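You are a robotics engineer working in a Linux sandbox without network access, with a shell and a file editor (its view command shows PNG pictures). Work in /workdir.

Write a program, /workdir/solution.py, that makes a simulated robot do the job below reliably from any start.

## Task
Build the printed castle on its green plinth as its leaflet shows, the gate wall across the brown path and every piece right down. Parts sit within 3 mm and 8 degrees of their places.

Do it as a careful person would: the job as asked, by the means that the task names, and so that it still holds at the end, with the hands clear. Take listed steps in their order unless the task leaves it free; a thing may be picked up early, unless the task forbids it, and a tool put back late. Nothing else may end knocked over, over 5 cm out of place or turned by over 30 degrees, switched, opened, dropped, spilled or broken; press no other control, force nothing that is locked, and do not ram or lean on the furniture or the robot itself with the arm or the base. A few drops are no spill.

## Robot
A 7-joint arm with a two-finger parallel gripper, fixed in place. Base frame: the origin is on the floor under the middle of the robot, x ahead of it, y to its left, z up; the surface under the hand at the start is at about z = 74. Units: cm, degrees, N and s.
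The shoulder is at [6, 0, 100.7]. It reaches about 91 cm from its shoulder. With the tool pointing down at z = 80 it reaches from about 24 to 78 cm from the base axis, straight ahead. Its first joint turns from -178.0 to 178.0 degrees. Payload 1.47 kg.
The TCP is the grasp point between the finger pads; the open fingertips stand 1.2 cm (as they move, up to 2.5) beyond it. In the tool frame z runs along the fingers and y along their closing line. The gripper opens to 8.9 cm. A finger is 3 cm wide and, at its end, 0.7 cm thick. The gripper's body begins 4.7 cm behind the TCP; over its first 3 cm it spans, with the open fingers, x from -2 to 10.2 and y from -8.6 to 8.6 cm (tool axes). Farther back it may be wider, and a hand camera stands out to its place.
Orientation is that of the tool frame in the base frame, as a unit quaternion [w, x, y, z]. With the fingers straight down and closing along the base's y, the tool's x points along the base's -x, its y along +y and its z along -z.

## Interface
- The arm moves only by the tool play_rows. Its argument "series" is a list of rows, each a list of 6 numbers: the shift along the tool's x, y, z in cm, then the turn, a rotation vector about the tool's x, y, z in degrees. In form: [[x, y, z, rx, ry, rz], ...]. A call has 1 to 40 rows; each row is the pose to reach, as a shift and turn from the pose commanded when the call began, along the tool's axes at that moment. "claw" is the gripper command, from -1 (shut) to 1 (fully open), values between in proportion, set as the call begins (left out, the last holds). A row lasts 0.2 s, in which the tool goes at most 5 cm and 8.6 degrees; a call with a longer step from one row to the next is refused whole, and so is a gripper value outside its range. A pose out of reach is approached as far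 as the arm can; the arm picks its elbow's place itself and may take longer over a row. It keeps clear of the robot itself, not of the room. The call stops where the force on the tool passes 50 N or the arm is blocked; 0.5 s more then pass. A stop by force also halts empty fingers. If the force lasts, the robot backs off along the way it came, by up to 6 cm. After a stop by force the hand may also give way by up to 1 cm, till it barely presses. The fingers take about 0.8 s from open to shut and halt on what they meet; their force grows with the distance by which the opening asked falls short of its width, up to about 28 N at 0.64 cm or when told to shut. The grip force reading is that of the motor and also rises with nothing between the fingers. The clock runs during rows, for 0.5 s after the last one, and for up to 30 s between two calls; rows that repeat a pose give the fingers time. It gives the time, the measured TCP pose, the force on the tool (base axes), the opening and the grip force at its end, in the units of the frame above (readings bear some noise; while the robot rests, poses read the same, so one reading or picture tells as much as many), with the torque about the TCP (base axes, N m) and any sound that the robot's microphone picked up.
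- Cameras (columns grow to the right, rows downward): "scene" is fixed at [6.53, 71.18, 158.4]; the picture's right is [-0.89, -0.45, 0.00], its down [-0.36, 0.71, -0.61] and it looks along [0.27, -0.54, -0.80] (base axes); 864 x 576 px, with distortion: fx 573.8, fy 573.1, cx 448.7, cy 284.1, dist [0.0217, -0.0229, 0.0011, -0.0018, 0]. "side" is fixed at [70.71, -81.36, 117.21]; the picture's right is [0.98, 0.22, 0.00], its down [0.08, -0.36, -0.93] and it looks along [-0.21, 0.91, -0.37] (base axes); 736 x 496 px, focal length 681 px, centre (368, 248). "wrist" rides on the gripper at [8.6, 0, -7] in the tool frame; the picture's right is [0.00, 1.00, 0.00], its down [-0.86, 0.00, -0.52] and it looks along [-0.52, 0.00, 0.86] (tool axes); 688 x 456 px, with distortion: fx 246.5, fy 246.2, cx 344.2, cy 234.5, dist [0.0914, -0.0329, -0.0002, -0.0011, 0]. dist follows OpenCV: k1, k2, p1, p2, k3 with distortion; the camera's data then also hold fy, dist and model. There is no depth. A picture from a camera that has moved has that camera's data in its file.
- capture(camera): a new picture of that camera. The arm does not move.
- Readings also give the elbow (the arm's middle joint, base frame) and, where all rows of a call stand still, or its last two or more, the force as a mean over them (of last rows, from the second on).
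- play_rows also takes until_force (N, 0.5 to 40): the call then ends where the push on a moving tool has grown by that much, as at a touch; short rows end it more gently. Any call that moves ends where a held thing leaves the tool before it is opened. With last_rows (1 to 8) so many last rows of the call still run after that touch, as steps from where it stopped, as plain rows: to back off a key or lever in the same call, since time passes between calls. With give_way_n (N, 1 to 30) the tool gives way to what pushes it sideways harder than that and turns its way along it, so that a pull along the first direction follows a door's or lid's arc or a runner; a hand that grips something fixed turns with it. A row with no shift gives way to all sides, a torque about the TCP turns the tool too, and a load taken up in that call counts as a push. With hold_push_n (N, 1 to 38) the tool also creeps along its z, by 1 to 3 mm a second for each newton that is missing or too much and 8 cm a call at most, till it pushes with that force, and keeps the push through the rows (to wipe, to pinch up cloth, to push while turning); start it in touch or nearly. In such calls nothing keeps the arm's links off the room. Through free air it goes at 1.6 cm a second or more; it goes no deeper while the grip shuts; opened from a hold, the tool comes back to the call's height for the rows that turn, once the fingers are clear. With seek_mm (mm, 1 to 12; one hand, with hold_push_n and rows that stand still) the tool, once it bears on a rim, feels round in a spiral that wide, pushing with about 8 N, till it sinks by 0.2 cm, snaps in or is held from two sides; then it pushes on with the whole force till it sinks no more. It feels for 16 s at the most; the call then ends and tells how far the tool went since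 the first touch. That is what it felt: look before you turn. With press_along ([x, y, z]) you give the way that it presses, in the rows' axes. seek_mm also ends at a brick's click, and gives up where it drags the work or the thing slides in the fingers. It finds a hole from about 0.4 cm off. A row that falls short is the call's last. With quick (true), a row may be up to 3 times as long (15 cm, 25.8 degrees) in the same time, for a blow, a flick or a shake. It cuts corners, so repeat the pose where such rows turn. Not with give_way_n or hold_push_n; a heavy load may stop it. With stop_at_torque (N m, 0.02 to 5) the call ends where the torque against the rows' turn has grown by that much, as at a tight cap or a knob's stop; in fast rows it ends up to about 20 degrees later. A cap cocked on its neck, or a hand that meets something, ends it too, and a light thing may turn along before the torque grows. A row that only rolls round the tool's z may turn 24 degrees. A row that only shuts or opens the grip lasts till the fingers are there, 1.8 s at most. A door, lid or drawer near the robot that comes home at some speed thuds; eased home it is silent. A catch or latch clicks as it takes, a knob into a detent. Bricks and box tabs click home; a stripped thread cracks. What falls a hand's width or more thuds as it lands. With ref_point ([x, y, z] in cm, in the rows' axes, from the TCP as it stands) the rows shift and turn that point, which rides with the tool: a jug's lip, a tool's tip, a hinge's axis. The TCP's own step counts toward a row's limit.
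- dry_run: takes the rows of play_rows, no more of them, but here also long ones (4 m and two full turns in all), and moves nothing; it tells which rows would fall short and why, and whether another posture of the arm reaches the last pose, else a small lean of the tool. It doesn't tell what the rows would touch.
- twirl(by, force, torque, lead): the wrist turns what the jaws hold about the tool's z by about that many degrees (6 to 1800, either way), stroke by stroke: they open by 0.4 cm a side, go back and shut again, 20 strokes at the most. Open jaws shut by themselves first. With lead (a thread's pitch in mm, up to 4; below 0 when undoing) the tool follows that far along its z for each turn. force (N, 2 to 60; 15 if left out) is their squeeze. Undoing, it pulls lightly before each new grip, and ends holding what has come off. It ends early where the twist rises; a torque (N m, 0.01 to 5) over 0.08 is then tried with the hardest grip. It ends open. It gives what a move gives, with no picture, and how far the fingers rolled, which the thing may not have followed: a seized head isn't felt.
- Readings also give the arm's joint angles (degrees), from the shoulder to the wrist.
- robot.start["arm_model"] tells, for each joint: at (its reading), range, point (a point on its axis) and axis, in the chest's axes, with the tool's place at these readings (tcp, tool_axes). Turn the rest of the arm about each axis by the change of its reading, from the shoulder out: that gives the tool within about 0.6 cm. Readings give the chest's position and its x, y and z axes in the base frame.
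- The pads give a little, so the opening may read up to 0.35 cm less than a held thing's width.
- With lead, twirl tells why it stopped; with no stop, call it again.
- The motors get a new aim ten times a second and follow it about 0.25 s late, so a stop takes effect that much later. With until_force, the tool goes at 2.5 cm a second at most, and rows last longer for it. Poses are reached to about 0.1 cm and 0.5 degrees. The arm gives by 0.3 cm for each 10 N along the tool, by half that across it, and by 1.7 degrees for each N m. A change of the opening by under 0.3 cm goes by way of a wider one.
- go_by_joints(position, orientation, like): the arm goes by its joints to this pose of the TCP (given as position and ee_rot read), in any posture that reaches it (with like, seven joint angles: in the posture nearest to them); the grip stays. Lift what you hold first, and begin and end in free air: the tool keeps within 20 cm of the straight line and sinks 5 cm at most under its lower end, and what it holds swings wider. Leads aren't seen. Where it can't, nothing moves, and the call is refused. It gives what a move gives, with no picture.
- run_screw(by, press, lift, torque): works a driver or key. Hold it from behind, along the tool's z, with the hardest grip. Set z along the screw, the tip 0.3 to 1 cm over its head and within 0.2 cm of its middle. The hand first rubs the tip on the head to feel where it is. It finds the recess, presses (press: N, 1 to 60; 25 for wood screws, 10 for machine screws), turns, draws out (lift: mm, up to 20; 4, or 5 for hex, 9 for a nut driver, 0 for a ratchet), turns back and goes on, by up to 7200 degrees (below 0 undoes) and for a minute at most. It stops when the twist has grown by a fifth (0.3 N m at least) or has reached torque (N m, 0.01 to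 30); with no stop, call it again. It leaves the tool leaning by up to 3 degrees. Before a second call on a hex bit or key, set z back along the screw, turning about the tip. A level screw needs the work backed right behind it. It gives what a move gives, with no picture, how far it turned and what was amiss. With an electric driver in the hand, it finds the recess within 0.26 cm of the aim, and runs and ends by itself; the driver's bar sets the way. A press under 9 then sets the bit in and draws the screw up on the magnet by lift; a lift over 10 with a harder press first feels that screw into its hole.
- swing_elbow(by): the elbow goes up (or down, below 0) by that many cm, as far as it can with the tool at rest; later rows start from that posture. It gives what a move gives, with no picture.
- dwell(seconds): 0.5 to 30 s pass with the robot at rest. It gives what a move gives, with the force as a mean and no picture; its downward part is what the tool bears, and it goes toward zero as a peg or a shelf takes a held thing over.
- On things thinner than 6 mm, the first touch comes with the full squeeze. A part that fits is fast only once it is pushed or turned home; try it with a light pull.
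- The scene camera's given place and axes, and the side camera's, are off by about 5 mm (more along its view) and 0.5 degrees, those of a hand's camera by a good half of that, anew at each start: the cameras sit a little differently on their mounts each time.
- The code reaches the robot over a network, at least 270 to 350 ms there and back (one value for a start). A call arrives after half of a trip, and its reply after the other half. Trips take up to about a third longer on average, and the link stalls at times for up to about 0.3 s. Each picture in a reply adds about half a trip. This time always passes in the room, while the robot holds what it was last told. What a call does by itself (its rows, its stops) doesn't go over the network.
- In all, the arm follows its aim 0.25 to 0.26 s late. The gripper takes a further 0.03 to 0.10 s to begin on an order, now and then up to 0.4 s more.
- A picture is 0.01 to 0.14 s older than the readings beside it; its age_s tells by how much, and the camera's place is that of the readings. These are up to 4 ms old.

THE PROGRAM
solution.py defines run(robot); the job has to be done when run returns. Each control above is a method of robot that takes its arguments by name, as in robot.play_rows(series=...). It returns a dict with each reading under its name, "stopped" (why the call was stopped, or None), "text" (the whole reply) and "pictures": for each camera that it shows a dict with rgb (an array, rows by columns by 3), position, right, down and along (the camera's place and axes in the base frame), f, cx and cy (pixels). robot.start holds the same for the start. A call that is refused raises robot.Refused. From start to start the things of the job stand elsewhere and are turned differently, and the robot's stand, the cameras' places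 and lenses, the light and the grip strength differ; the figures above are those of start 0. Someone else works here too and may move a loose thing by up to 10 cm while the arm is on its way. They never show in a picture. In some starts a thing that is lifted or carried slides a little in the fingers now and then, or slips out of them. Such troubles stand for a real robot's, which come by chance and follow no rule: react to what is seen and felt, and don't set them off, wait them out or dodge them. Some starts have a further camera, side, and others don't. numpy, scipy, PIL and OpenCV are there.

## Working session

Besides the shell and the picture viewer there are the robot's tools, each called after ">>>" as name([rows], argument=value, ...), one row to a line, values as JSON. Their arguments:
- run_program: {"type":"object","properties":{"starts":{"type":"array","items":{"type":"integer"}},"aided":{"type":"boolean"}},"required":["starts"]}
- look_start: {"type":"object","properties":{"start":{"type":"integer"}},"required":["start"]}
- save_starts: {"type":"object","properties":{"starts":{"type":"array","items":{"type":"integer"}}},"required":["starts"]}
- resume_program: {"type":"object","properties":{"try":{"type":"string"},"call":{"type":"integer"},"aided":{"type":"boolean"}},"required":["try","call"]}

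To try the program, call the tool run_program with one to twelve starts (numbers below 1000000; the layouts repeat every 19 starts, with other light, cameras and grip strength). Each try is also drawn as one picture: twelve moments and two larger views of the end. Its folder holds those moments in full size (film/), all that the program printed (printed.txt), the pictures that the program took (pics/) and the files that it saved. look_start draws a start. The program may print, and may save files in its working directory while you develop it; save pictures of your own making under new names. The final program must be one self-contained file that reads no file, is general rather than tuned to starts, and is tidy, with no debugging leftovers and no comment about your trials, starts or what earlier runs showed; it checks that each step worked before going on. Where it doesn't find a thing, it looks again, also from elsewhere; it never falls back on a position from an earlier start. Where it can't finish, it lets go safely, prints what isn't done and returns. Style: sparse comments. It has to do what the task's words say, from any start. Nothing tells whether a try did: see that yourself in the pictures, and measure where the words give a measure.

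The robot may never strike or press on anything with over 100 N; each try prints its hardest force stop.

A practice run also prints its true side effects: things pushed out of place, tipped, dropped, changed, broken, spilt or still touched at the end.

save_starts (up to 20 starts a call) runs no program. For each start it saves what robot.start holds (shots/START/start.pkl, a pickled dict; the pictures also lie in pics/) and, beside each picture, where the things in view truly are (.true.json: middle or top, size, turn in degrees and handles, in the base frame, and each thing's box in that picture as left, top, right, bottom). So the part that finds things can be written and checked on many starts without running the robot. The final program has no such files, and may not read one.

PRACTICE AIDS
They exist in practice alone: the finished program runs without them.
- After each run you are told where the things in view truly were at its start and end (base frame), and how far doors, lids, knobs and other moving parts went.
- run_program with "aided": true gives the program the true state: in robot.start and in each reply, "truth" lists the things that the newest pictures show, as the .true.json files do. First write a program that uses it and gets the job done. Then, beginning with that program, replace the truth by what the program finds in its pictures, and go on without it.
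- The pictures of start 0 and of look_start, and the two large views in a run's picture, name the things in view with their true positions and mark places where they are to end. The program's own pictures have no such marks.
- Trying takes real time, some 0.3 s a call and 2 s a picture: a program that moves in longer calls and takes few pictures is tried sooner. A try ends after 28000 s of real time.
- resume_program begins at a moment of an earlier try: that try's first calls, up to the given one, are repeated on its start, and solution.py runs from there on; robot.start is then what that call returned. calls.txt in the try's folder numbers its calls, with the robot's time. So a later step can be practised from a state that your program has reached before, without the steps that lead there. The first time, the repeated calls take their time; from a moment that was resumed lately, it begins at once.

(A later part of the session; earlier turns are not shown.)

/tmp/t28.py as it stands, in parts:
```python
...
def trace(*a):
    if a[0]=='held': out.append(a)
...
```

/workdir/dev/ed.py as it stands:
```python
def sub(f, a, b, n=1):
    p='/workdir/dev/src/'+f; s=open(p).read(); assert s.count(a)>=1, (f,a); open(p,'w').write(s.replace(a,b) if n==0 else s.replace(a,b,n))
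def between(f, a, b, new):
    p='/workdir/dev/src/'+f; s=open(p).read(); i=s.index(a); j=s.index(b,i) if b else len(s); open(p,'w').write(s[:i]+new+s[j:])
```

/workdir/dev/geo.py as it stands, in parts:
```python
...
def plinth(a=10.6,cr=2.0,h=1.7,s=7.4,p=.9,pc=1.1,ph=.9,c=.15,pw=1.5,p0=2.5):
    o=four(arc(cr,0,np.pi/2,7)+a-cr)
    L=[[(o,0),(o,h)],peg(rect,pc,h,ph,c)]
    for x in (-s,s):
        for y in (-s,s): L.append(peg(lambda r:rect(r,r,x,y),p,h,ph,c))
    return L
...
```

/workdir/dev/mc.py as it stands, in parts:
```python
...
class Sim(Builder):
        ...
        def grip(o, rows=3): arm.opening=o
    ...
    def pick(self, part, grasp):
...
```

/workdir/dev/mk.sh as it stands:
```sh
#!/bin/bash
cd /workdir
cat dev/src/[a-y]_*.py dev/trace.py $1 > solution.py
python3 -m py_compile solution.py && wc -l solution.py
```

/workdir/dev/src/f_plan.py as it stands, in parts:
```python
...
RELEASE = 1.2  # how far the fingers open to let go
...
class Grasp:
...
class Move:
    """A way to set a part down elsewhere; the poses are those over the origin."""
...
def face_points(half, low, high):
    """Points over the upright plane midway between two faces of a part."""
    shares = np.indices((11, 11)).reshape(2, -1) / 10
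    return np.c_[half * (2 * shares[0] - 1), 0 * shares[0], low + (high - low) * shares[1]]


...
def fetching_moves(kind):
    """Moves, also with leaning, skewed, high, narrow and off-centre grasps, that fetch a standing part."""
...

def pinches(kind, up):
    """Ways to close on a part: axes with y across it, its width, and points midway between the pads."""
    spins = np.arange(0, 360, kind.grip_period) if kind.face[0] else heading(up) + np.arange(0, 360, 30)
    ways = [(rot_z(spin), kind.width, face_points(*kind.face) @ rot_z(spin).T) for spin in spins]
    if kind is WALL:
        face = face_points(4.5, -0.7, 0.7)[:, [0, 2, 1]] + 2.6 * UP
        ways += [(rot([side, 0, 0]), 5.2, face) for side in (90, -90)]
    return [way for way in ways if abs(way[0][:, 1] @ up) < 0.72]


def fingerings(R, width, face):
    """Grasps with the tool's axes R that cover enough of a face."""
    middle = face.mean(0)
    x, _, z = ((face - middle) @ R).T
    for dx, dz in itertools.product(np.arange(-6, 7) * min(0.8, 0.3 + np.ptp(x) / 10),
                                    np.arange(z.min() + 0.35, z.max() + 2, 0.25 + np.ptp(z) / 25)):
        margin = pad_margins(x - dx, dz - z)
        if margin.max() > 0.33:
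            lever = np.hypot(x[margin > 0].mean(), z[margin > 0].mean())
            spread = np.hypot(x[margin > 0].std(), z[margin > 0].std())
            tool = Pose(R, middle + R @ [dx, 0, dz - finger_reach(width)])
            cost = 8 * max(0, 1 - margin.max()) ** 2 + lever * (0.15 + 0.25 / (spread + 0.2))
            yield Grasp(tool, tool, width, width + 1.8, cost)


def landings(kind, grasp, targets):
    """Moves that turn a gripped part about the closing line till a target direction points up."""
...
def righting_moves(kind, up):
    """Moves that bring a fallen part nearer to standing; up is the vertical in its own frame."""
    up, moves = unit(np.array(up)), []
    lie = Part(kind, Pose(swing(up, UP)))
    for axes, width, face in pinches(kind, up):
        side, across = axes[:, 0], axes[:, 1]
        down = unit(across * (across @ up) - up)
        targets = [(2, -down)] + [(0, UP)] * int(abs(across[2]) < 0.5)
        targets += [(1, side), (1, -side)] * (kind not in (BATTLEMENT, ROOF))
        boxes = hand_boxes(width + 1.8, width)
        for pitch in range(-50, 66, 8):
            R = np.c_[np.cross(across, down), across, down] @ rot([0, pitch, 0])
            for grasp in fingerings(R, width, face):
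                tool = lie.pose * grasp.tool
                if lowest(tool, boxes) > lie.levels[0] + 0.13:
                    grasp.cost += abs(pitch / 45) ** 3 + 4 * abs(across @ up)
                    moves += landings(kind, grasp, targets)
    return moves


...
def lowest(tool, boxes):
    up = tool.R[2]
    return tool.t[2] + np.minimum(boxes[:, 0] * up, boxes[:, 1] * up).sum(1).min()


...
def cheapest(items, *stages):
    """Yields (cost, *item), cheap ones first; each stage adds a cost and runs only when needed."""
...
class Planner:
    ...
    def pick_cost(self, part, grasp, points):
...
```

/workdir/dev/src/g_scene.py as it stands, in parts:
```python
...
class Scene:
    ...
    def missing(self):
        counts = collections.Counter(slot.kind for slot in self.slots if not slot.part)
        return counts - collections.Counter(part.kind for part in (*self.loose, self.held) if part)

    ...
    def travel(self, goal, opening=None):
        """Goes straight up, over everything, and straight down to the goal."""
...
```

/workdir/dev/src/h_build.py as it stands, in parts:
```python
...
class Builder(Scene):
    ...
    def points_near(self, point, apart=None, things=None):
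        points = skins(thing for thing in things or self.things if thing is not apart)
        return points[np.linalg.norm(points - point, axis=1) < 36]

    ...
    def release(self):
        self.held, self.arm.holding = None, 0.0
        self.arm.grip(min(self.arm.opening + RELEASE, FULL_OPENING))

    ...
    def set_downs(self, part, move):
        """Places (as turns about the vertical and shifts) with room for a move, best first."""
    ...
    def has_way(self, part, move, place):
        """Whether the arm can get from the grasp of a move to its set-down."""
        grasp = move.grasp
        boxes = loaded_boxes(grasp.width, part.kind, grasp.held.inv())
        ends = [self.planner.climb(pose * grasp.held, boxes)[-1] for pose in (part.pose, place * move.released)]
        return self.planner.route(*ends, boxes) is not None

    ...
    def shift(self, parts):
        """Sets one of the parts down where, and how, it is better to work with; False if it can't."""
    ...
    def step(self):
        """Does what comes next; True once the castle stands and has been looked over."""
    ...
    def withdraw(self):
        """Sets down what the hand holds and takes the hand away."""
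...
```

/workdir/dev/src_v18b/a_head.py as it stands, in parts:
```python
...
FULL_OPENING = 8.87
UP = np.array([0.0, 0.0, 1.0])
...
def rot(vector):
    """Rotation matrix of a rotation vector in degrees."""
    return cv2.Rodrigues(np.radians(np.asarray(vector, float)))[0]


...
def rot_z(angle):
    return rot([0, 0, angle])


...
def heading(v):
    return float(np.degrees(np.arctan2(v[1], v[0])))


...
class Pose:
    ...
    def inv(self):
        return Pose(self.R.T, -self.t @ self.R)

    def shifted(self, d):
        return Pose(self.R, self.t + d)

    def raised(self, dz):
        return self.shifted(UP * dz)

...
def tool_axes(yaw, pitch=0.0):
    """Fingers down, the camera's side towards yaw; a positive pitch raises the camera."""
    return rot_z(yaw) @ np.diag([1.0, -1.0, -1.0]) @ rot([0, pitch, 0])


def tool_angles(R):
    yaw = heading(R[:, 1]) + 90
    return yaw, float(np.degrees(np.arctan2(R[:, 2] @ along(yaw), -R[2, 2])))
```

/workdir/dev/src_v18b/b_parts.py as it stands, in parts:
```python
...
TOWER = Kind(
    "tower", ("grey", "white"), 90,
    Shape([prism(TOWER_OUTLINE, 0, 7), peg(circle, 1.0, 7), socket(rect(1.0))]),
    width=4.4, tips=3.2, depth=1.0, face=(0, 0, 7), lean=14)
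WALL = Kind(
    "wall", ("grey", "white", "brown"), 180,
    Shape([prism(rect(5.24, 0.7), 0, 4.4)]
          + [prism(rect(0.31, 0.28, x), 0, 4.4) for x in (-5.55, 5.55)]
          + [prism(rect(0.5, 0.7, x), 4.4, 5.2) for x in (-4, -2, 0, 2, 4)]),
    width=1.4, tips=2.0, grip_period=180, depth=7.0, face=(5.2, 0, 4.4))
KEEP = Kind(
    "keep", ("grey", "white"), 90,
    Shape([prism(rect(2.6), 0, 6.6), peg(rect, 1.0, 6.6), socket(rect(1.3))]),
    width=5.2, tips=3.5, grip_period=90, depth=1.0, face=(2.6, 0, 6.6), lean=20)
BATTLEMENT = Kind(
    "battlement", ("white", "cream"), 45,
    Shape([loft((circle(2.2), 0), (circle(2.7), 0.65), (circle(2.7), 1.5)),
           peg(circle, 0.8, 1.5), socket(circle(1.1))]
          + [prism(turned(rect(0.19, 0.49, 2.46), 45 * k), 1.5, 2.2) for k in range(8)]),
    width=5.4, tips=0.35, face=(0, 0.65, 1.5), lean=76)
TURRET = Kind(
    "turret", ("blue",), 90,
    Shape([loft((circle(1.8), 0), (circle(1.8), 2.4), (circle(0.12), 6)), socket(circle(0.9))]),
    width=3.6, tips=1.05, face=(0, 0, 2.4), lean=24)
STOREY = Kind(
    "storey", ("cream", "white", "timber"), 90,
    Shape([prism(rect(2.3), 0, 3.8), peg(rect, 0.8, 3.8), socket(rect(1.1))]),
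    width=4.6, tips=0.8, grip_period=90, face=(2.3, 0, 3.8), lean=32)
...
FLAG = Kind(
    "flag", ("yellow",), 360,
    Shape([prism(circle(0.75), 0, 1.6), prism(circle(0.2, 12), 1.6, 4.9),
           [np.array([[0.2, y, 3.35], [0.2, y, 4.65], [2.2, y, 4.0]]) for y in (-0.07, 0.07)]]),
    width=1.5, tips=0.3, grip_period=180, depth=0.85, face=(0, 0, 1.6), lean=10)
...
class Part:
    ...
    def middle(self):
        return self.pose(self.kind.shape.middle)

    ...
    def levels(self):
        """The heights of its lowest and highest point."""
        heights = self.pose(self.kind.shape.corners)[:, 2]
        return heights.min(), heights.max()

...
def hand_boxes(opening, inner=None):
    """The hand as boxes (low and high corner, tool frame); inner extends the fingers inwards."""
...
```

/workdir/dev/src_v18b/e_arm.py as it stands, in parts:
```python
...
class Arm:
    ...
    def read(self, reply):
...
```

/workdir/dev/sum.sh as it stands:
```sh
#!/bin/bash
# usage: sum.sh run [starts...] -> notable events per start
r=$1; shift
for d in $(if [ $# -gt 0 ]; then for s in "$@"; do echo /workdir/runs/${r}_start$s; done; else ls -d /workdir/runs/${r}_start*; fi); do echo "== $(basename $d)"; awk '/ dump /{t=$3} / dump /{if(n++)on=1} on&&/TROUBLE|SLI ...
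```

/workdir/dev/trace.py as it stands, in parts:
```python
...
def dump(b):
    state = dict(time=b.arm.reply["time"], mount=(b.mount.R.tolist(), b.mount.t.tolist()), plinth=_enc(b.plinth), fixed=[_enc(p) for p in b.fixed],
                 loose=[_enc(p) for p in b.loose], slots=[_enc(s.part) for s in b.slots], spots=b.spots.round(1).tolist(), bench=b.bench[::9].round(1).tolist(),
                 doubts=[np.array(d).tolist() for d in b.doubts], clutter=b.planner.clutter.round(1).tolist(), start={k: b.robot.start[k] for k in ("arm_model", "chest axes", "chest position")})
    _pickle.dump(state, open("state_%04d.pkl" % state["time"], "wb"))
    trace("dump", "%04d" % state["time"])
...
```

View /workdir/v/m1.png

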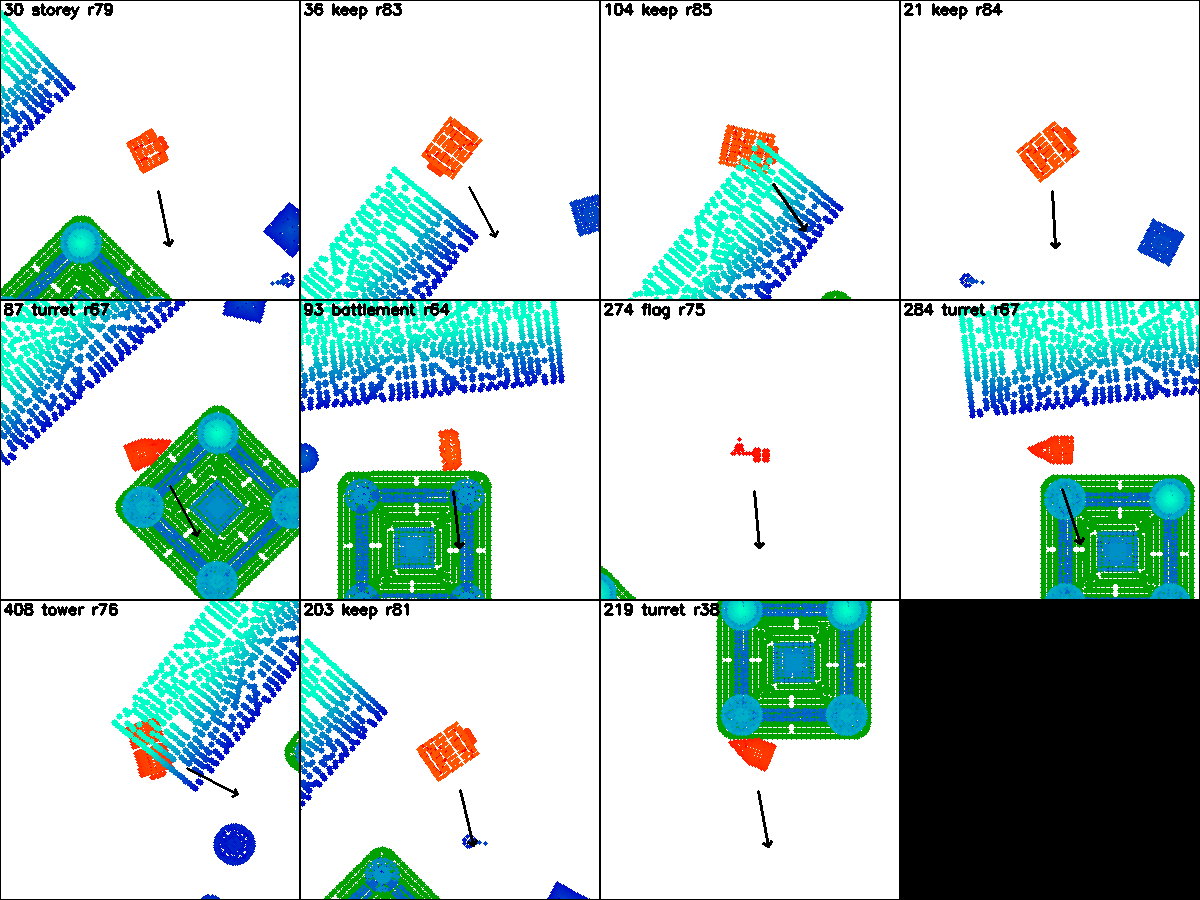

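```bash
cd /workdir; python3 - <<'E'
exec(open('/workdir/dev/ed.py').read())
between('f_plan.py','def pinches(kind, up):','def fingerings','''def pinches(kind, up):
    """Ways to close on a part: axes with y across it, its width, points midway between the pads, and a cost."""
    spins = np.arange(0, 360, kind.grip_period) if kind.face[0] else heading(up) + np.arange(0, 360, 30)
    ways = [(rot_z(spin), kind.width, face_points(*kind.face) @ rot_z(spin).T, 0) for spin in spins]
    length, half, spin, cost = (4.5, 0.7, 0, 0) if kind is WALL else (0.1, 0.1, heading(up), 6)
    face = face_points(length, -half, half)[:, [0, 2, 1]] + kind.shape.height / 2 * UP
    ways += [(rot_z(spin) @ rot([side, 0, 0]), kind.shape.height, face, cost) for side in (90, -90)]  # foot to top
    return [way for way in ways if abs(way[0][:, 1] @ up) < 0.72]


''')
sub('f_plan.py','yield Grasp(tool, tool, width, width + 1.8, cost)','yield Grasp(tool, tool, width, min(width + 1.8, FULL_OPENING), cost)')
sub('f_plan.py','for axes, width, face in pinches(kind, up):','for axes, width, face, cost in pinches(kind, up):')
sub('f_plan.py','grasp.cost += abs(pitch / 45) ** 3 + 4 * abs(across @ up)','grasp.cost += cost + abs(pitch / 45) ** 3 + 4 * abs(across @ up)')
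E
(python3 dev/mc.py 30 36 104 21 87 93 & python3 dev/mc.py 274 284 408 203 219; wait) | cut -c1-200
```

```text
OK   274 L10 flag tilt 90 r 75 loc 38 2s | pick flag 14; put 14; pick flag -34; put 55; pick flag 0; seat
OK   284 L6 turret tilt 90 r 67 loc 15 6s | pick turret -2; put -2; pick turret 29; put -44; pick turret 0; seat
OK   30 L4 storey tilt 90 r 79 loc 24 9s | pick storey 21; put 22; pick storey 29; put -44; pick storey 0; seat
FAIL 408 L8 tower tilt 90 r 76 loc 26 5s | !the tower can't be gripped
FAIL 36 L8 keep tilt 90 r 83 loc 27 11s | !the keep can't be gripped
FAIL 104 L8 keep tilt 90 r 85 loc 32 10s | !the keep can't be gripped
OK   203 L7 keep tilt 90 r 81 loc 27 34s | pick keep 29; put 29; pick keep 38; put -42; pick keep 20; seat
OK   21 L7 keep tilt 90 r 84 loc 41 22s | pick keep 46; put 46; pick keep 46; put -44; pick keep 19; seat
OK   219 L5 turret tilt 90 r 38 loc 12 7s | pick turret -18; put -18; pick turret -25; put 56; pick turret 0; seat
FAIL 87 L12 turret tilt 90 r 67 loc 13 21s | !the turret can't be gripped
OK   93 L6 battlement tilt 90 r 64 loc 14 9s | pick battlement -2; put -2; pick battlement -18; put 34; pick battlement 0; seat
```

```bash
cd /workdir; md5sum solution.py dev/final_solution.py; diff -r dev/src_v18b dev/src
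```

```text
b9689264bf01819c17900ed71714d9fe  solution.py
b9689264bf01819c17900ed71714d9fe  dev/final_solution.py
diff -r dev/src_v18b/f_plan.py dev/src/f_plan.py
114c114
<     """Ways to close on a part: axes with y across it, its width, and points midway between the pads."""
---
>     """Ways to close on a part: axes with y across it, its width, points midway between the pads, and a cost."""
116,119c116,119
<     ways = [(rot_z(spin), kind.width, face_points(*kind.face) @ rot_z(spin).T) for spin in spins]
<     if kind is WALL:
<         face = face_points(4.5, -0.7, 0.7)[:, [0, 2, 1]] + 2.6 * UP
<         ways += [(rot([side, 0, 0]), 5.2, face) for side in (90, -90)]
---
>     ways = [(rot_z(spin), kind.width, face_points(*kind.face) @ rot_z(spin).T, 0) for spin in spins]
>     length, half, spin, cost = (4.5, 0.7, 0, 0) if kind is WALL else (0.1, 0.1, heading(up), 6)
>     face = face_points(length, -half, half)[:, [0, 2, 1]] + kind.shape.height / 2 * UP
>     ways += [(rot_z(spin) @ rot([side, 0, 0]), kind.shape.height, face, cost) for side in (90, -90)]  # foot to top
135c135
<             yield Grasp(tool, tool, width, width + 1.8, cost)
---
>             yield Grasp(tool, tool, width, min(width + 1.8, FULL_OPENING), cost)
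166c166
<     for axes, width, face in pinches(kind, up):
---
>     for axes, width, face, cost in pinches(kind, up):
177c177
<                     grasp.cost += abs(pitch / 45) ** 3 + 4 * abs(across @ up)
---
>                     grasp.cost += cost + abs(pitch / 45) ** 3 + 4 * abs(across @ up)
202a203,207
> def loaded_boxes(opening, kind, in_hand):
>     corners = in_hand(kind.shape.corners)
>     return np.concatenate([hand_boxes(opening), [[corners.min(0), corners.max(0)]]])
> 
> 
307,308c312,314
<         for pull, rise in ((0, 0), (0.3, 0), (0.6, 0), (1, 0), (1, 8), (1, 16)):
<             count = int(max(length / 3.8, turn / 7.2, 9 * bool(pull))) + 1
---
>         for swerve, (pull, rise) in itertools.product(  # a swerve goes round the pose with a straight wrist
>                 (0, 35, -35), ((0, 0), (0.3, 0), (0.6, 0), (1, 0), (1, 8), (1, 16))):
>             count = int(max(length / 3.8, (turn + 2 * abs(swerve)) / 7.2, 9 * bool(pull))) + 1
312a319
>                 point[3] += swerve * bow
diff -r dev/src_v18b/g_scene.py dev/src/g_scene.py
54,55c54
<         corners = self.in_hand(self.held.kind.shape.corners)
<         return np.concatenate([hand_boxes(self.arm.opening), [[corners.min(0), corners.max(0)]]])
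---
>         return loaded_boxes(self.arm.opening, self.held.kind, self.in_hand)
diff -r dev/src_v18b/h_build.py dev/src/h_build.py
174a175,181
>     def has_way(self, part, move, place):
>         """Whether the arm can get from the grasp of a move to its set-down."""
>         grasp = move.grasp
>         boxes = loaded_boxes(grasp.width, part.kind, grasp.held.inv())
>         ends = [self.planner.climb(pose * grasp.held, boxes)[-1] for pose in (part.pose, place * move.released)]
>         return self.planner.route(*ends, boxes) is not None
> 
185a193
>         self.note_peaks()
192,194c200,203
<                     if self.leads_on(part, move, place):
<                         return self.carry_out(part, move, place)
<                     fallback = fallback or (part, move, place)
---
>                     if self.has_way(part, move, place):
>                         if self.leads_on(part, move, place):
>                             return self.carry_out(part, move, place)
>                         fallback = fallback or (part, move, place)
```

```bash
cd /workdir; cat > dev/ends.py <<'E'


_moves_for = moves_for
LAY, ENDS = [], []
def moves_for(part):
    if part in LAY:
        out = []
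        for m in fetching_moves(part.kind):
            g = m.grasp
            if not g.skew and abs(tool_angles(g.held.R)[1]) >= 30 and g.cost < 2.3:
                side = np.cross(g.held.R[:, 1], UP)
                out += landings(part.kind, g, [(1, side), (1, -side)])
        return out
    moves = _moves_for(part)
    if part in ENDS:
        return [m for m in moves if m.grasp.width == part.kind.shape.height]
    return moves

def run(robot):
    b = Builder(robot)
    b.step()
    def tidy(all_):
        for _ in range(12):
            if not (b.held or b.doubts or b.missing() or all_ and any(not p.standing for p in b.loose)): return
            try: b.step()
            except Slip:
                trace("TROUBLE slip"); b.doubts.append(b.arm.pose.t); b.held = None
            except Trouble as t: trace("TROUBLE", t)
    for kind in (KEEP, STOREY, TURRET, TOWER, FLAG):
        dump(b)
        try:
            part = min((p for p in b.loose if p.kind is kind), key=lambda p: np.linalg.norm(p.middle - b.plinth.middle))
            LAY[:] = [part]
            ok = b.shift([part]); LAY.clear()
            b.doubts.append(part.middle); tidy(False)
            fallen = [p for p in b.loose if not p.standing]
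            ENDS[:] = fallen
            trace("NOTE laid", kind.name, ok, [p.pose for p in fallen])
            if fallen:
                ok = b.shift(fallen)
                trace("NOTE end pinch done", ok, fallen[0].pose)
        except Slip:
            trace("TROUBLE slip"); b.doubts.append(b.arm.pose.t); b.held = None
        except Trouble as t: trace("TROUBLE", t)
        LAY.clear(); ENDS.clear()
        tidy(True)
        print(kind.name, "fallen:", sum(not p.standing for p in b.loose), "missing:", len(b.missing()))
    b.withdraw()
E
dev/mk.sh dev/ends.py
```

```text
2265 solution.py
```

>>> run_program(starts=[500,502,505])

```text
start 500: the program ran to its end; ended at 598 s after 317 calls; force stops 0; side effects: none; picture: runs/042_start500/film.png
truly, at the start (base frame, cm): castle plinth middle [55.5, 11.0, 75.3], turned -90.0 degrees; round tower middle [74.0, 38.0, 77.9], turned -73.0 degrees; tower battlement middle [64.8, 36.7, 75.2], turned -98.0 degrees; pointed turret middle [68.4, 26.8, 77.0], turned 72.0 degrees; round tower middle [38.0, 15.2, 77.9], turned -141.0 degrees; tower battlement middle [45.4, 52.4, 75.2], turned 79.0 degrees; pointed turret middle [70.6, 47.4, 77.0], turned 75.0 degrees; round tower middle [39.8, 39.3, 77.9], turned -61.0 degrees; tower battlement middle [53.8, 38.4, 75.2], turned 161.0 degrees; pointed turret middle [38.4, 22.7, 77.0], turned -37.0 degrees; round tower middle [56.0, 27.9, 77.9], turned -163.0 degrees; tower battlement middle [70.5, 8.4, 75.2], turned -91.0 degrees; pointed turret middle [54.7, 47.0, 77.0], turned 129.0 degrees; plain wall middle [38.8, -0.3, 76.6], turned -107.0 degrees; plain wall middle [54.0, -16.2, 76.6], turned -47.0 degrees; plain wall middle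 [61.5, -12.6, 76.6], turned -83.0 degrees
truly, at the end (base frame, cm): castle plinth middle [55.5, 11.0, 75.3], turned -90.0 degrees; round tower middle [74.0, 38.0, 77.9], turned -73.0 degrees; tower battlement middle [64.8, 36.7, 75.2], turned -98.0 degrees; pointed turret middle [68.4, 26.8, 77.0], turned 72.0 degrees; round tower middle [38.0, 15.2, 77.9], turned -141.0 degrees; tower battlement middle [45.4, 52.4, 75.2], turned 79.0 degrees; pointed turret middle [70.6, 47.4, 77.0], turned 75.0 degrees; round tower middle [39.8, 39.3, 77.9], turned -61.0 degrees; tower battlement middle [53.8, 38.4, 75.2], turned 161.0 degrees; pointed turret middle [38.4, 22.7, 77.0], turned -37.0 degrees; round tower middle [54.0, 30.0, 77.9], turned -119.0 degrees; tower battlement middle [70.5, 8.4, 75.2], turned -91.0 degrees; pointed turret middle [54.7, 47.0, 77.0], turned 129.0 degrees; plain wall middle [38.8, -0.3, 76.6], turned -107.0 degrees; plain wall middle [54.0, -16.2, 76.6], turned -47.0 degrees; plain wall middle [61.5, -12.6, 76.6], turned -83.0 degrees
keep fallen: 0 missing: 0
storey fallen: 0 missing: 0
turret fallen: 0 missing: 0
tower fallen: 0 missing: 0
flag fallen: 0 missing: 0

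start 502: the program ran to its end; ended at 686 s after 341 calls; force stops 0; side effects: none; picture: runs/042_start502/film.png
truly, at the start (base frame, cm): castle plinth middle [41.1, 34.5, 75.3], turned -39.0 degrees; round tower middle [16.5, 38.2, 77.9], turned 118.0 degrees; tower battlement middle [11.8, 44.3, 75.2], turned -45.0 degrees; pointed turret middle [1.5, 47.3, 77.0], turned 161.0 degrees; round tower middle [34.4, 71.8, 77.9], turned -103.0 degrees; tower battlement middle [9.2, 52.4, 75.2], turned 150.0 degrees; pointed turret middle [6.6, 62.3, 77.0], turned -69.0 degrees; round tower middle [17.9, 68.8, 77.9], turned -124.0 degrees; tower battlement middle [24.2, 43.6, 75.2], turned -32.0 degrees; pointed turret middle [29.4, 23.4, 77.0], turned -86.0 degrees; round tower middle [31.6, 50.4, 77.9], turned 69.0 degrees; tower battlement middle [26.8, 56.1, 75.2], turned -51.0 degrees; pointed turret middle [17.6, 59.5, 77.0], turned -158.0 degrees; plain wall middle [56.9, 20.9, 76.6], turned -37.0 degrees; plain wall middle [61.2, 5.6, 76.6], turned -121.0 degrees; plain wall middle [61.4, 25.4, 76.6], turned 155.0 degrees
truly, at the end (base frame, cm): castle plinth middle [41.1, 34.5, 75.3], turned -39.0 degrees; round tower middle [16.5, 38.2, 77.9], turned 118.0 degrees; tower battlement middle [11.8, 44.3, 75.2], turned -45.0 degrees; pointed turret middle [1.5, 47.3, 77.0], turned 161.0 degrees; round tower middle [34.4, 71.8, 77.9], turned -103.0 degrees; tower battlement middle [9.2, 52.4, 75.2], turned 150.0 degrees; pointed turret middle [6.6, 62.3, 77.0], turned -69.0 degrees; round tower middle [17.9, 68.8, 77.9], turned -124.0 degrees; tower battlement middle [24.2, 43.6, 75.2], turned -32.0 degrees; pointed turret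 middle [29.4, 23.4, 77.0], turned -86.0 degrees; round tower middle [75.8, 17.1, 77.9], turned 2.0 degrees; tower battlement middle [26.8, 56.1, 75.2], turned -51.0 degrees; pointed turret middle [17.6, 59.5, 77.0], turned -158.0 degrees; plain wall middle [56.9, 20.9, 76.6], turned -37.0 degrees; plain wall middle [61.2, 5.6, 76.6], turned -121.0 degrees; plain wall middle [61.4, 25.4, 76.6], turned 155.0 degrees
keep fallen: 0 missing: 0
storey fallen: 0 missing: 0
turret fallen: 0 missing: 0
tower fallen: 0 missing: 0
flag fallen: 0 missing: 0

start 505: the program ran to its end; ended at 699 s after 357 calls; force stops 0; side effects: none; picture: runs/042_start505/film.png
truly, at the start (base frame, cm): castle plinth middle [50.2, 30.8, 75.3], turned -41.0 degrees; round tower middle [28.7, 32.4, 77.9], turned -164.0 degrees; tower battlement middle [46.3, 11.6, 75.2], turned 125.0 degrees; pointed turret middle [21.0, 44.6, 77.0], turned -27.0 degrees; round tower middle [33.9, 23.1, 77.9], turned -152.0 degrees; tower battlement middle [45.3, 54.5, 75.2], turned 39.0 degrees; pointed turret middle [34.7, 53.3, 77.0], turned -54.0 degrees; round tower middle [10.9, 40.8, 77.9], turned -49.0 degrees; tower battlement middle [25.4, 67.5, 75.2], turned -173.0 degrees; pointed turret middle [6.0, 48.7, 77.0], turned 93.0 degrees; round tower middle [31.6, 41.7, 77.9], turned -64.0 degrees; tower battlement middle [22.3, 36.5, 75.2], turned -135.0 degrees; pointed turret middle [27.5, 47.5, 77.0], turned 122.0 degrees; plain wall middle [57.5, 11.2, 76.6], turned -38.0 degrees; plain wall middle [66.6, 13.4, 76.6], turned -71.0 degrees; plain wall middle [69.6, 25.0, 76.6], turned -1.0 degrees
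truly, at the end (base frame, cm): castle plinth middle [50.2, 30.8, 75.3], turned -41.0 degrees; round tower middle [28.7, 32.4, 77.9], turned -164.0 degrees; tower battlement middle [46.3, 11.6, 75.2], turned 125.0 degrees; pointed turret middle [21.0, 44.6, 77.0], turned -27.0 degrees; round tower middle [39.4, 67.7, 77.9], turned 40.0 degrees; tower battlement middle [45.3, 54.5, 75.2], turned 39.0 degrees; pointed turret middle [34.7, 53.3, 77.0], turned -54.0 degrees; round tower middle [10.9, 40.8, 77.9], turned -49.0 degrees; tower battlement middle [25.4, 67.5, 75.2], turned -173.0 degrees; pointed turret middle [6.0, 48.7, 77.0], turned 93.0 degrees; round tower middle [31.6, 41.7, 77.9], turned -64.0 degrees; tower battlement middle [22.3, 36.5, 75.2], turned -135.0 degrees; pointed turret middle [27.5, 47.5, 77.0], turned 122.0 degrees; plain wall middle [57.5, 11.2, 76.6], turned -38.0 degrees; plain wall middle [66.6, 13.4, 76.6], turned -71.0 degrees; plain wall middle [69.6, 25.0, 76.6], turned -1.0 degrees
keep fallen: 0 missing: 0
storey fallen: 0 missing: 0
turret fallen: 0 missing: 0
tower fallen: 0 missing: 0
flag fallen: 0 missing: 0
```

```bash
cd /workdir; cp dev/final_solution.py solution.py; W=150 dev/sum.sh 042; grep -h "gripped\|miss " runs/042_start502/trace.txt | cut -c1-130
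```

```text
== 042_start500
0257 move storey <79.7 -25.2 74.0 yaw 24.7 tilt 0.0> 1 10.9 [204.7 -40.0] [0.0 50.0] <81.1 -32.9 76.3 yaw 180.0 tilt 90.0>
0257 found storey <77.3 -32.8 76.7 yaw 0.1 tilt 90.0> 0.0
0257 laid storey True [<77.3 -32.8 76.7 yaw 0.1 tilt 90.0>]
0257 move storey <77.3 -32.8 76.7 yaw 0.1 tilt 90.0> 1 8.4 [0.0 22.0] [0.0 22.0] <68.8 -12.6 76.3 yaw 0.0 tilt 90.0>
0257 held storey [0.3 0.3 0.4] [-0.8, -0.0, -0.9] [0.0, 6.5, 0.0] SLID
0257 end pinch done True <68.8 -12.6 76.3 yaw 0.0 tilt 90.0>
0257 found storey <73.3 -12.6 76.3 yaw -179.2 tilt 90.0> 0.0
0257 move storey <73.3 -12.6 76.3 yaw -179.2 tilt 90.0> 0 2.5 [0.8 30.0] [80.0 -44.0] <71.2 -11.9 74.6 yaw -100.0 tilt 16.0>
0257 found keep <59.6 -33.0 74.0 yaw -70.1 tilt 0.0> 0.0
0257 found storey <70.8 -12.0 74.0 yaw -9.7 tilt 0.0> 0.0
0397 laid turret False []
0422 move tower <56.1 27.9 74.0 yaw 16.9 tilt 0.0> 1 10.9 [76.8 -40.0] [100.0 50.0] <53.6 33.2 76.1 yaw 10.0 tilt 90.0>
0422 laid tower True [<53.6 33.2 76.1 yaw 10.0 tilt 90.0>]
0422 move tower <53.6 33.2 76.1 yaw 10.0 tilt 90.0> 1 14.1 [10.0 6.1] [40.0 6.0] <51.7 32.3 76.1 yaw 40.0 tilt 90.0>
0422 end pinch done True <51.7 32.3 76.1 yaw 40.0 tilt 90.0>
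0422 move tower <51.7 32.3 76.1 yaw 40.0 tilt 90.0> 0 2.2 [130.0 38.0] [120.0 -45.0] <54.0 29.8 74.2 yaw 59.7 tilt 7.0>
0422 found tower <54.0 29.9 74.0 yaw 150.5 tilt 0.0> 0.0
0568 laid flag False []
== 042_start502
0115 move storey <70.4 18.5 74.0 yaw 15.6 tilt 0.0> 1 10.9 [-74.3 -40.0] [80.0 50.0] <74.3 5.0 76.3 yaw 170.0 tilt 90.0>
0115 laid storey True [<74.3 5.0 76.3 yaw 170.0 tilt 90.0>]
0115 move storey <74.3 5.0 76.3 yaw 170.0 tilt 90.0> 0 1.9 [260.0 -42.0] [20.0 40.0] <73.6 2.6 74.3 yaw -70.0 tilt 8.0>
0115 end pinch done True <73.9 2.8 74.0 yaw -70.0 tilt 0.0>
0221 laid turret False []
0245 move tower <31.6 50.5 74.0 yaw -21.4 tilt 0.0> 1 10.9 [-21.3 -40.0] [60.0 50.0] <80.0 23.6 76.1 yaw 60.0 tilt 90.0>
0245 laid tower True [<80.0 23.6 76.1 yaw 60.0 tilt 90.0>]
0245 move tower <80.0 23.6 76.1 yaw 60.0 tilt 90.0> 1 14.0 [-30.0 14.0] [-20.0 14.0] <79.4 23.9 76.1 yaw 70.0 tilt 90.0>
0245 end pinch done True <79.4 23.9 76.1 yaw 70.0 tilt 90.0>
0245 move tower <79.4 23.9 76.1 yaw 70.0 tilt 90.0> 0 2.2 [70.0 38.0] [140.0 -45.0] <77.7 20.6 74.2 yaw 140.0 tilt 7.0>
0245 !the tower wasn't where it had been
0245 found tower <75.6 14.9 76.2 yaw -75.7 tilt 90.0> 0.0
0245 move tower <75.6 14.9 76.2 yaw -75.7 tilt 90.0> 1 8.0 [104.3 -10.0] [60.0 -10.0] <72.3 19.4 76.2 yaw -120.0 tilt 90.0>
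0245 held tower [0.5 0.5 0.6] [0.1, 0.1, 0.1] [0.4, 0.6, -0.5] SLID
0245 move tower <72.3 19.4 76.2 yaw -120.0 tilt 90.0> 0 2.9 [60.0 38.0] [120.0 -45.0] <75.7 17.2 74.2 yaw -82.4 tilt 7.0>
0245 found tower <75.8 17.1 74.0 yaw 2.0 tilt 0.0> 0.0
0511 move flag <63.6 -5.6 74.0 yaw -23.8 tilt 0.0> 1 10.9 [156.2 -40.0] [60.0 50.0] <65.3 -4.8 76.2 yaw -120.0 tilt 90.0>
0511 found flag <64.8 -4.8 74.7 yaw 168.9 tilt 90.0> 0.0
0511 laid flag True [<64.8 -4.8 74.7 yaw 168.9 tilt 90.0>]
0511 move flag <64.8 -4.8 74.7 yaw 168.9 tilt 90.0> 1 15.2 [-11.0 -1.8] [0.0 -2.0] <64.8 -4.5 74.7 yaw -180.0 tilt 90.0>
0511 end pinch done True <64.8 -4.5 74.7 yaw -180.0 tilt 90.0>
0511 move flag <64.8 -4.5 74.7 yaw -180.0 tilt 90.0> 0 7.5 [90.0 54.0] [200.0 -36.0] <63.6 -6.4 74.7 yaw -54.3 tilt 0.0>
== 042_start505
0264 move storey <85.7 18.0 74.0 yaw 84.7 tilt 0.0> 1 10.7 [-5.3 50.0] [240.0 -40.0] <80.6 15.2 76.3 yaw -30.0 tilt 90.0>
0264 laid storey True [<80.6 15.2 76.3 yaw -30.0 tilt 90.0>]
0264 move storey <80.6 15.2 76.3 yaw -30.0 tilt 90.0> 0 1.9 [240.0 -42.0] [60.0 40.0] <79.3 13.0 74.3 yaw 150.0 tilt 8.0>
0264 end pinch done True <79.5 13.3 74.0 yaw 150.0 tilt 0.0>
0386 laid turret False []
0409 move tower <33.9 23.1 74.0 yaw 27.9 tilt 0.0> 1 10.9 [27.8 -40.0] [40.0 50.0] <42.5 70.4 76.1 yaw 40.0 tilt 90.0>
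0409 laid tower True [<42.5 70.4 76.1 yaw 40.0 tilt 90.0>]
0409 move tower <42.5 70.4 76.1 yaw 40.0 tilt 90.0> 1 14.6 [130.0 30.0] [100.0 30.0] <43.4 68.5 76.1 yaw 10.0 tilt 90.0>
0409 end pinch done True <43.4 68.5 76.1 yaw 10.0 tilt 90.0>
0409 move tower <43.4 68.5 76.1 yaw 10.0 tilt 90.0> 0 2.2 [10.0 38.0] [220.0 -45.0] <39.2 67.5 74.2 yaw -140.0 tilt 7.0>
0586 move flag <63.8 -3.3 74.0 yaw 64.5 tilt 0.0> 1 10.9 [244.5 -40.0] [-20.0 50.0] <87.4 0.5 76.2 yaw 160.0 tilt 90.0>
0586 found flag <86.8 0.8 74.7 yaw -128.3 tilt 90.0> 0.0
0586 laid flag True [<86.8 0.8 74.7 yaw -128.3 tilt 90.0>]
0586 move flag <86.8 0.8 74.7 yaw -128.3 tilt 90.0> 1 18.5 [51.7 37.9] [40.0 38.0] <87.2 -0.0 74.7 yaw -140.0 tilt 90.0>
0586 end pinch done True <87.2 -0.0 74.7 yaw -140.0 tilt 90.0>
0586 move flag <87.2 -0.0 74.7 yaw -140.0 tilt 90.0> 0 9.4 [-50.0 46.0] [140.0 -34.0] <84.1 1.2 74.7 yaw 32.7 tilt 10.0>
0586 found flag <84.4 1.4 74.0 yaw 16.2 tilt 0.0> 0.0
 154 miss [0.14, 0.28, -0.06]
 158 gripped 0.72 [-0.03, -0.0, 0.05] [0.15, 0.05, 0.07]
 206 miss [-0.21, 0.21, 0.44]
 209 gripped 0.55 [-0.01, -0.02, -0.02] [-0.08, 0.06, -0.27]
 285 miss [-0.11, 0.02, -0.14]
 288 gripped 0.71 [0.03, 0.0, -0.06] [0.03, -0.15, 0.75]
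 357 miss [0.04, 0.0, -0.12]
 360 gripped 0.70 [0.06, -0.02, -0.0] [0.15, 0.25, 0.23]
 436 miss [-0.15, 0.14, 0.08]
 440 gripped 0.56 [0.06, -0.04, -0.03] [-0.18, 0.12, 0.65]
 490 miss [0.08, -0.06, 0.04]
 493 gripped 0.57 [0.0, -0.02, 0.0] [-0.07, -0.05, 0.42]
 548 miss [0.11, 0.38, 0.1]
 551 gripped 0.71 [-0.02, 0.0, 0.02] [0.03, -0.0, -0.05]
 598 miss [-0.14, 0.13, 0.01]
 601 gripped 0.62 [-0.01, 0.0, 0.0] [-0.09, 0.02, -0.3]
 649 miss [0.15, -0.16, -0.06]
 652 gripped 0.69 [-0.01, 0.04, -0.01] [-0.0, 0.0, -0.23]
```

```bash
cd /workdir; for s in 500 502 505; do echo == $s; grep -a "keep" runs/042_start$s/trace.txt | grep -v candidate | cut -c1-190; done; cat > dev/ends2.py <<'E'


_moves_for = moves_for
ENDS = []
def moves_for(part):
    moves = _moves_for(part)
    if part in ENDS:
        return [m for m in moves if abs(m.grasp.held.R[2, 1]) > 0.9]
    return moves

def run(robot):
    b = Builder(robot); arm = b.arm
    b.step(); dump(b)
    def tidy(all_):
        for _ in range(12):
            if not (b.held or b.doubts or b.missing() or all_ and any(not p.standing for p in b.loose)): return
            try: b.step()
            except Slip:
                trace("TROUBLE slip"); b.doubts.append(b.arm.pose.t); b.held = None
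            except Trouble as t: trace("TROUBLE", t)
    for kind in (TURRET, TURRET, BATTLEMENT, STOREY):
        dump(b)
        try:
            parts = [p for p in b.loose if p.kind is kind]
            moves = [m for m in fetching_moves(kind) if not m.grasp.skew and m.cost < 2.05 and round(tool_angles(m.grasp.held.R)[1]) == -30]
            near = {p: b.points_near(p.middle, p) for p in parts}
            _, part, move = next(cheapest([(m.cost, (p, m)) for p in parts for m in moves], lambda p, m: b.planner.pick_cost(p, m.grasp, near[p])))
            g = move.grasp
            rel = Part(kind, Pose(tool_axes(0, 58) @ g.held.R.T)); rel = rel.pose.shifted(-np.r_[rel.middle[:2], rel.levels[0]])
            drop = max(0, 0.2 - lowest(rel * g.held, hand_boxes(g.width + RELEASE, g.width)), 0.9 - lowest(rel * g.held, hand_boxes(g.width + RELEASE, g.width)[8:]))
            rel = rel.raised(drop); mv = Move(g, 0, 1, rel, rel)
            place = next(pl for _, pl in b.set_downs(part, mv) if b.has_way(part, mv, pl))
            b.pick(part, g)
            b.travel(place * rel * b.in_hand.inv())
            b.doubts.append((place * rel).t); b.release(); arm.grip(arm.opening + 1, 5)
            tidy(False)
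            fallen = [p for p in b.loose if not p.standing]
            ENDS[:] = fallen
            trace("NOTE laid", kind.name, drop, [p.pose for p in fallen])
            if fallen:
                ok = b.shift(fallen)
                trace("NOTE end pinch done", ok, fallen[0].pose)
        except Slip:
            trace("TROUBLE slip"); b.doubts.append(b.arm.pose.t); b.held = None
        except (Trouble, StopIteration) as t: trace("TROUBLE", repr(t))
        ENDS.clear()
        tidy(True)
        print(kind.name, "fallen:", sum(not p.standing for p in b.loose), "missing:", len(b.missing()))
    b.withdraw()
E
dev/mk.sh dev/ends2.py
```

```text
== 500
 108 found keep <68.29 -9.24 74.00 yaw 18.6 tilt 0.0> 0.00
 136 NOTE move keep <68.29 -9.24 74.00 yaw 18.6 tilt 0.0> 1 10.97 [108.58 -40.00] [60.00 50.00] <61.75 -29.70 76.60 yaw -30.0 tilt 90.0>
 142 confirm keep 0.83 [0.03, -0.02, 0.0] -0.15
 146 confirm keep 0.75 [0.0, 0.0, 0.0] -0.34
 159 held keep [0.89 0.86 0.69] [0.01, -0.0, 0.0] [0.0, 0.0, -0.11] 
 182 stays keep 0.87 612 [0.04, 0.14, 0.03] [-0.05, -0.36, 0.22]
 182 NOTE laid keep True [<61.75 -29.70 76.60 yaw -30.0 tilt 90.0>]
 182 NOTE move keep <61.75 -29.70 76.60 yaw -30.0 tilt 90.0> 1 14.00 [-30.00 -2.00] [0.00 -2.00] <59.90 -29.20 76.60 yaw 0.0 tilt 90.0>
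 189 confirm keep 0.92 [-0.01, 0.13, -0.0] 0.31
 192 confirm keep 0.80 [-0.04, 0.01, 0.0] 0.33
 201 held keep [0.90 0.87 0.72] [0.0, 0.0, 0.01] [0.0, -0.0, -0.03] 
 228 stays keep 0.88 636 [0.03, 0.01, 0.01] [-0.13, -0.16, 0.14]
 228 NOTE move keep <59.90 -29.20 76.60 yaw 0.0 tilt 90.0> 0 2.47 [-90.00 -34.00] [20.00 46.00] <59.30 -33.12 74.45 yaw 110.0 tilt 10.0>
 234 confirm keep 0.78 [0.01, 0.01, 0.0] 0.03
 238 confirm keep 0.59 [-0.01, 0.0, 0.0] 0.05
 255 held keep [0.90 0.87 0.70] [-0.0, -0.0, -0.01] [0.0, -0.0, -0.01] 
 276 stays keep 0.84 796 [-0.16, -0.04, 0.02] [-0.14, -0.2, -0.16]
 362 stays keep 0.75 531 [-0.23, -0.12, -0.06] [0.12, 0.0, -0.08]
 405 stays keep 0.66 534 [-0.28, -0.15, -0.06] [-0.31, 0.85, -0.16]
 406 found keep <59.63 -33.07 74.00 yaw -70.1 tilt 0.0> 0.00
== 502
 111 found keep <81.09 38.84 74.00 yaw 92.4 tilt 0.0> 0.00
 141 NOTE laid keep False []
 331 stays keep 0.73 970 [-0.03, 0.03, 0.03] [0.31, -0.18, -0.31]
 387 stays keep 0.68 964 [-0.01, 0.04, 0.02] [0.4, -0.12, -0.35]
 408 stays keep 0.68 963 [-0.04, 0.04, 0.03] [0.5, -0.06, -0.42]
 478 stays keep 0.73 610 [-0.01, 0.03, 0.01] [0.45, -0.33, -0.03]
 527 stays keep 0.77 674 [-0.04, 0.06, -0.01] [0.16, -0.06, 0.02]
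== 505
 106 found keep <88.08 7.14 74.00 yaw 41.2 tilt 0.0> 0.00
 131 NOTE move keep <88.08 7.14 74.00 yaw 41.2 tilt 0.0> 1 10.70 [41.23 50.00] [0.00 -40.00] <12.10 58.10 76.60 yaw 0.0 tilt 90.0>
 139 confirm keep 0.88 [-0.07, -0.04, -0.0] -0.12
 143 confirm keep 0.86 [0.04, -0.01, 0.0] -0.09
 166 held keep [0.78 0.75 0.64] [-0.0, -0.0, 0.02] [-0.0, -0.0, 0.03] 
 190 stays keep 0.90 590 [0.0, 0.05, 0.01] [-0.04, -0.18, 0.49]
 190 NOTE laid keep True [<12.10 58.10 76.60 yaw 0.0 tilt 90.0>]
 191 NOTE move keep <12.10 58.10 76.60 yaw 0.0 tilt 90.0> 1 14.00 [90.00 -2.00] [0.00 -2.00] <15.80 61.80 76.60 yaw -90.0 tilt 90.0>
 197 confirm keep 0.89 [0.02, 0.05, -0.0] 0.57
 201 confirm keep 0.62 [0.01, -0.04, 0.0] 0.10
 214 held keep [0.88 0.85 0.68] [-0.01, 0.0, 0.0] [0.0, 0.0, 0.11] 
 238 stays keep 0.87 583 [0.05, 0.02, 0.0] [-0.02, -0.24, -0.08]
 239 NOTE move keep <15.80 61.80 76.60 yaw -90.0 tilt 90.0> 0 4.25 [90.00 22.00] [0.00 -48.00] <17.07 58.10 74.89 yaw 180.0 tilt 20.0>
 246 confirm keep 0.89 [0.05, -0.03, -0.0] 0.05
 251 confirm keep 0.85 [0.01, 0.01, 0.0] 0.13
 262 held keep [0.78 0.75 0.59] [0.0, -0.0, 0.01] [-0.0, -0.0, -0.16] 
 282 stays keep 0.26 746 [0.0, -0.06, -0.02] [-0.24, -0.05, -0.19]
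 284 found keep <17.76 58.06 74.00 yaw 0.3 tilt 0.0> 0.00
 404 stays keep 0.84 638 [-0.1, 0.01, -0.02] [0.1, 0.12, 0.2]
2266 solution.py
```

>>> run_program(starts=[503,507])

```text
start 503: the program ran to its end; ended at 539 s after 277 calls; force stops 0; side effects: none; picture: runs/043_start503/film.png
truly, at the start (base frame, cm): castle plinth middle [49.1, 29.3, 75.3], turned -45.0 degrees; round tower middle [25.4, 31.4, 77.9], turned 86.0 degrees; tower battlement middle [4.8, 51.9, 75.2], turned 99.0 degrees; pointed turret middle [32.0, 25.8, 77.0], turned -168.0 degrees; round tower middle [40.5, 55.1, 77.9], turned -103.0 degrees; tower battlement middle [28.0, 62.4, 75.2], turned -145.0 degrees; pointed turret middle [48.0, 65.0, 77.0], turned -85.0 degrees; round tower middle [15.4, 42.1, 77.9], turned -2.0 degrees; tower battlement middle [35.5, 48.3, 75.2], turned -38.0 degrees; pointed turret middle [19.0, 49.8, 77.0], turned -56.0 degrees; round tower middle [60.0, 44.3, 77.9], turned 176.0 degrees; tower battlement middle [27.6, 42.2, 75.2], turned 58.0 degrees; pointed turret middle [35.3, 37.8, 77.0], turned -66.0 degrees; plain wall middle [57.4, 0.7, 76.6], turned -111.0 degrees; plain wall middle [61.0, 13.0, 76.6], turned -69.0 degrees; plain wall middle [71.5, 22.2, 76.6], turned -100.0 degrees
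truly, at the end (base frame, cm): castle plinth middle [49.1, 29.3, 75.3], turned -45.0 degrees; round tower middle [25.4, 31.4, 77.9], turned 86.0 degrees; tower battlement middle [4.8, 51.9, 75.2], turned 99.0 degrees; pointed turret middle [15.8, 60.2, 77.0], turned 147.0 degrees; round tower middle [40.5, 55.1, 77.9], turned -103.0 degrees; tower battlement middle [28.0, 62.4, 75.2], turned -145.0 degrees; pointed turret middle [48.0, 65.0, 77.0], turned -85.0 degrees; round tower middle [15.4, 42.1, 77.9], turned -2.0 degrees; tower battlement middle [35.5, 48.3, 75.2], turned -38.0 degrees; pointed turret middle [22.3, 51.8, 77.0], turned -141.0 degrees; round tower middle [60.0, 44.3, 77.9], turned 176.0 degrees; tower battlement middle [41.0, 72.4, 75.2], turned 5.0 degrees; pointed turret middle [35.3, 37.8, 77.0], turned -66.0 degrees; plain wall middle [57.4, 0.7, 76.6], turned -111.0 degrees; plain wall middle [61.0, 13.0, 76.6], turned -69.0 degrees; plain wall middle [71.5, 22.2, 76.6], turned -100.0 degrees
turret fallen: 0 missing: 0
turret fallen: 0 missing: 0
battlement fallen: 0 missing: 0
storey fallen: 0 missing: 0

start 507: the program ran to its end; ended at 660 s after 329 calls; force stops 0; side effects: none; picture: runs/043_start507/film.png
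truly, at the start (base frame, cm): castle plinth middle [40.3, 35.3, 75.3], turned -42.0 degrees; round tower middle [32.8, 12.4, 77.9], turned -144.0 degrees; tower battlement middle [23.6, 27.9, 75.2], turned 18.0 degrees; pointed turret middle [10.0, 66.0, 77.0], turned 178.0 degrees; round tower middle [27.6, 46.9, 77.9], turned -112.0 degrees; tower battlement middle [36.5, 57.3, 75.2], turned -87.0 degrees; pointed turret middle [19.6, 36.3, 77.0], turned 67.0 degrees; round tower middle [31.3, 70.1, 77.9], turned -57.0 degrees; tower battlement middle [17.4, 55.3, 75.2], turned -66.0 degrees; pointed turret middle [9.6, 40.9, 77.0], turned -40.0 degrees; round tower middle [24.4, 72.7, 77.9], turned -124.0 degrees; tower battlement middle [4.8, 46.2, 75.2], turned -110.0 degrees; pointed turret middle [27.9, 62.5, 77.0], turned -49.0 degrees; plain wall middle [45.9, 13.8, 76.6], turned -45.0 degrees; plain wall middle [53.5, 22.7, 76.6], turned 73.0 degrees; plain wall middle [64.6, 23.2, 76.6], turned 63.0 degrees
truly, at the end (base frame, cm): castle plinth middle [40.3, 35.3, 75.3], turned -42.0 degrees; round tower middle [32.8, 12.4, 77.9], turned -144.0 degrees; tower battlement middle [7.0, 58.4, 75.2], turned -8.0 degrees; pointed turret middle [10.6, 67.2, 77.0], turned -149.0 degrees; round tower middle [27.6, 46.9, 77.9], turned -112.0 degrees; tower battlement middle [36.5, 57.3, 75.2], turned -87.0 degrees; pointed turret middle [19.6, 36.3, 77.0], turned 67.0 degrees; round tower middle [31.3, 70.1, 77.9], turned -57.0 degrees; tower battlement middle [17.4, 55.3, 75.2], turned -66.0 degrees; pointed turret middle [62.5, 6.3, 77.0], turned 121.0 degrees; round tower middle [24.4, 72.7, 77.9], turned -124.0 degrees; tower battlement middle [4.8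, 46.2, 75.2], turned -110.0 degrees; pointed turret middle [27.9, 62.5, 77.0], turned -49.0 degrees; plain wall middle [45.9, 13.8, 76.6], turned -45.0 degrees; plain wall middle [53.5, 22.7, 76.6], turned 73.0 degrees; plain wall middle [64.6, 23.2, 76.6], turned 63.0 degrees
turret fallen: 0 missing: 0
turret fallen: 0 missing: 0
battlement fallen: 0 missing: 0
storey fallen: 0 missing: 0
```

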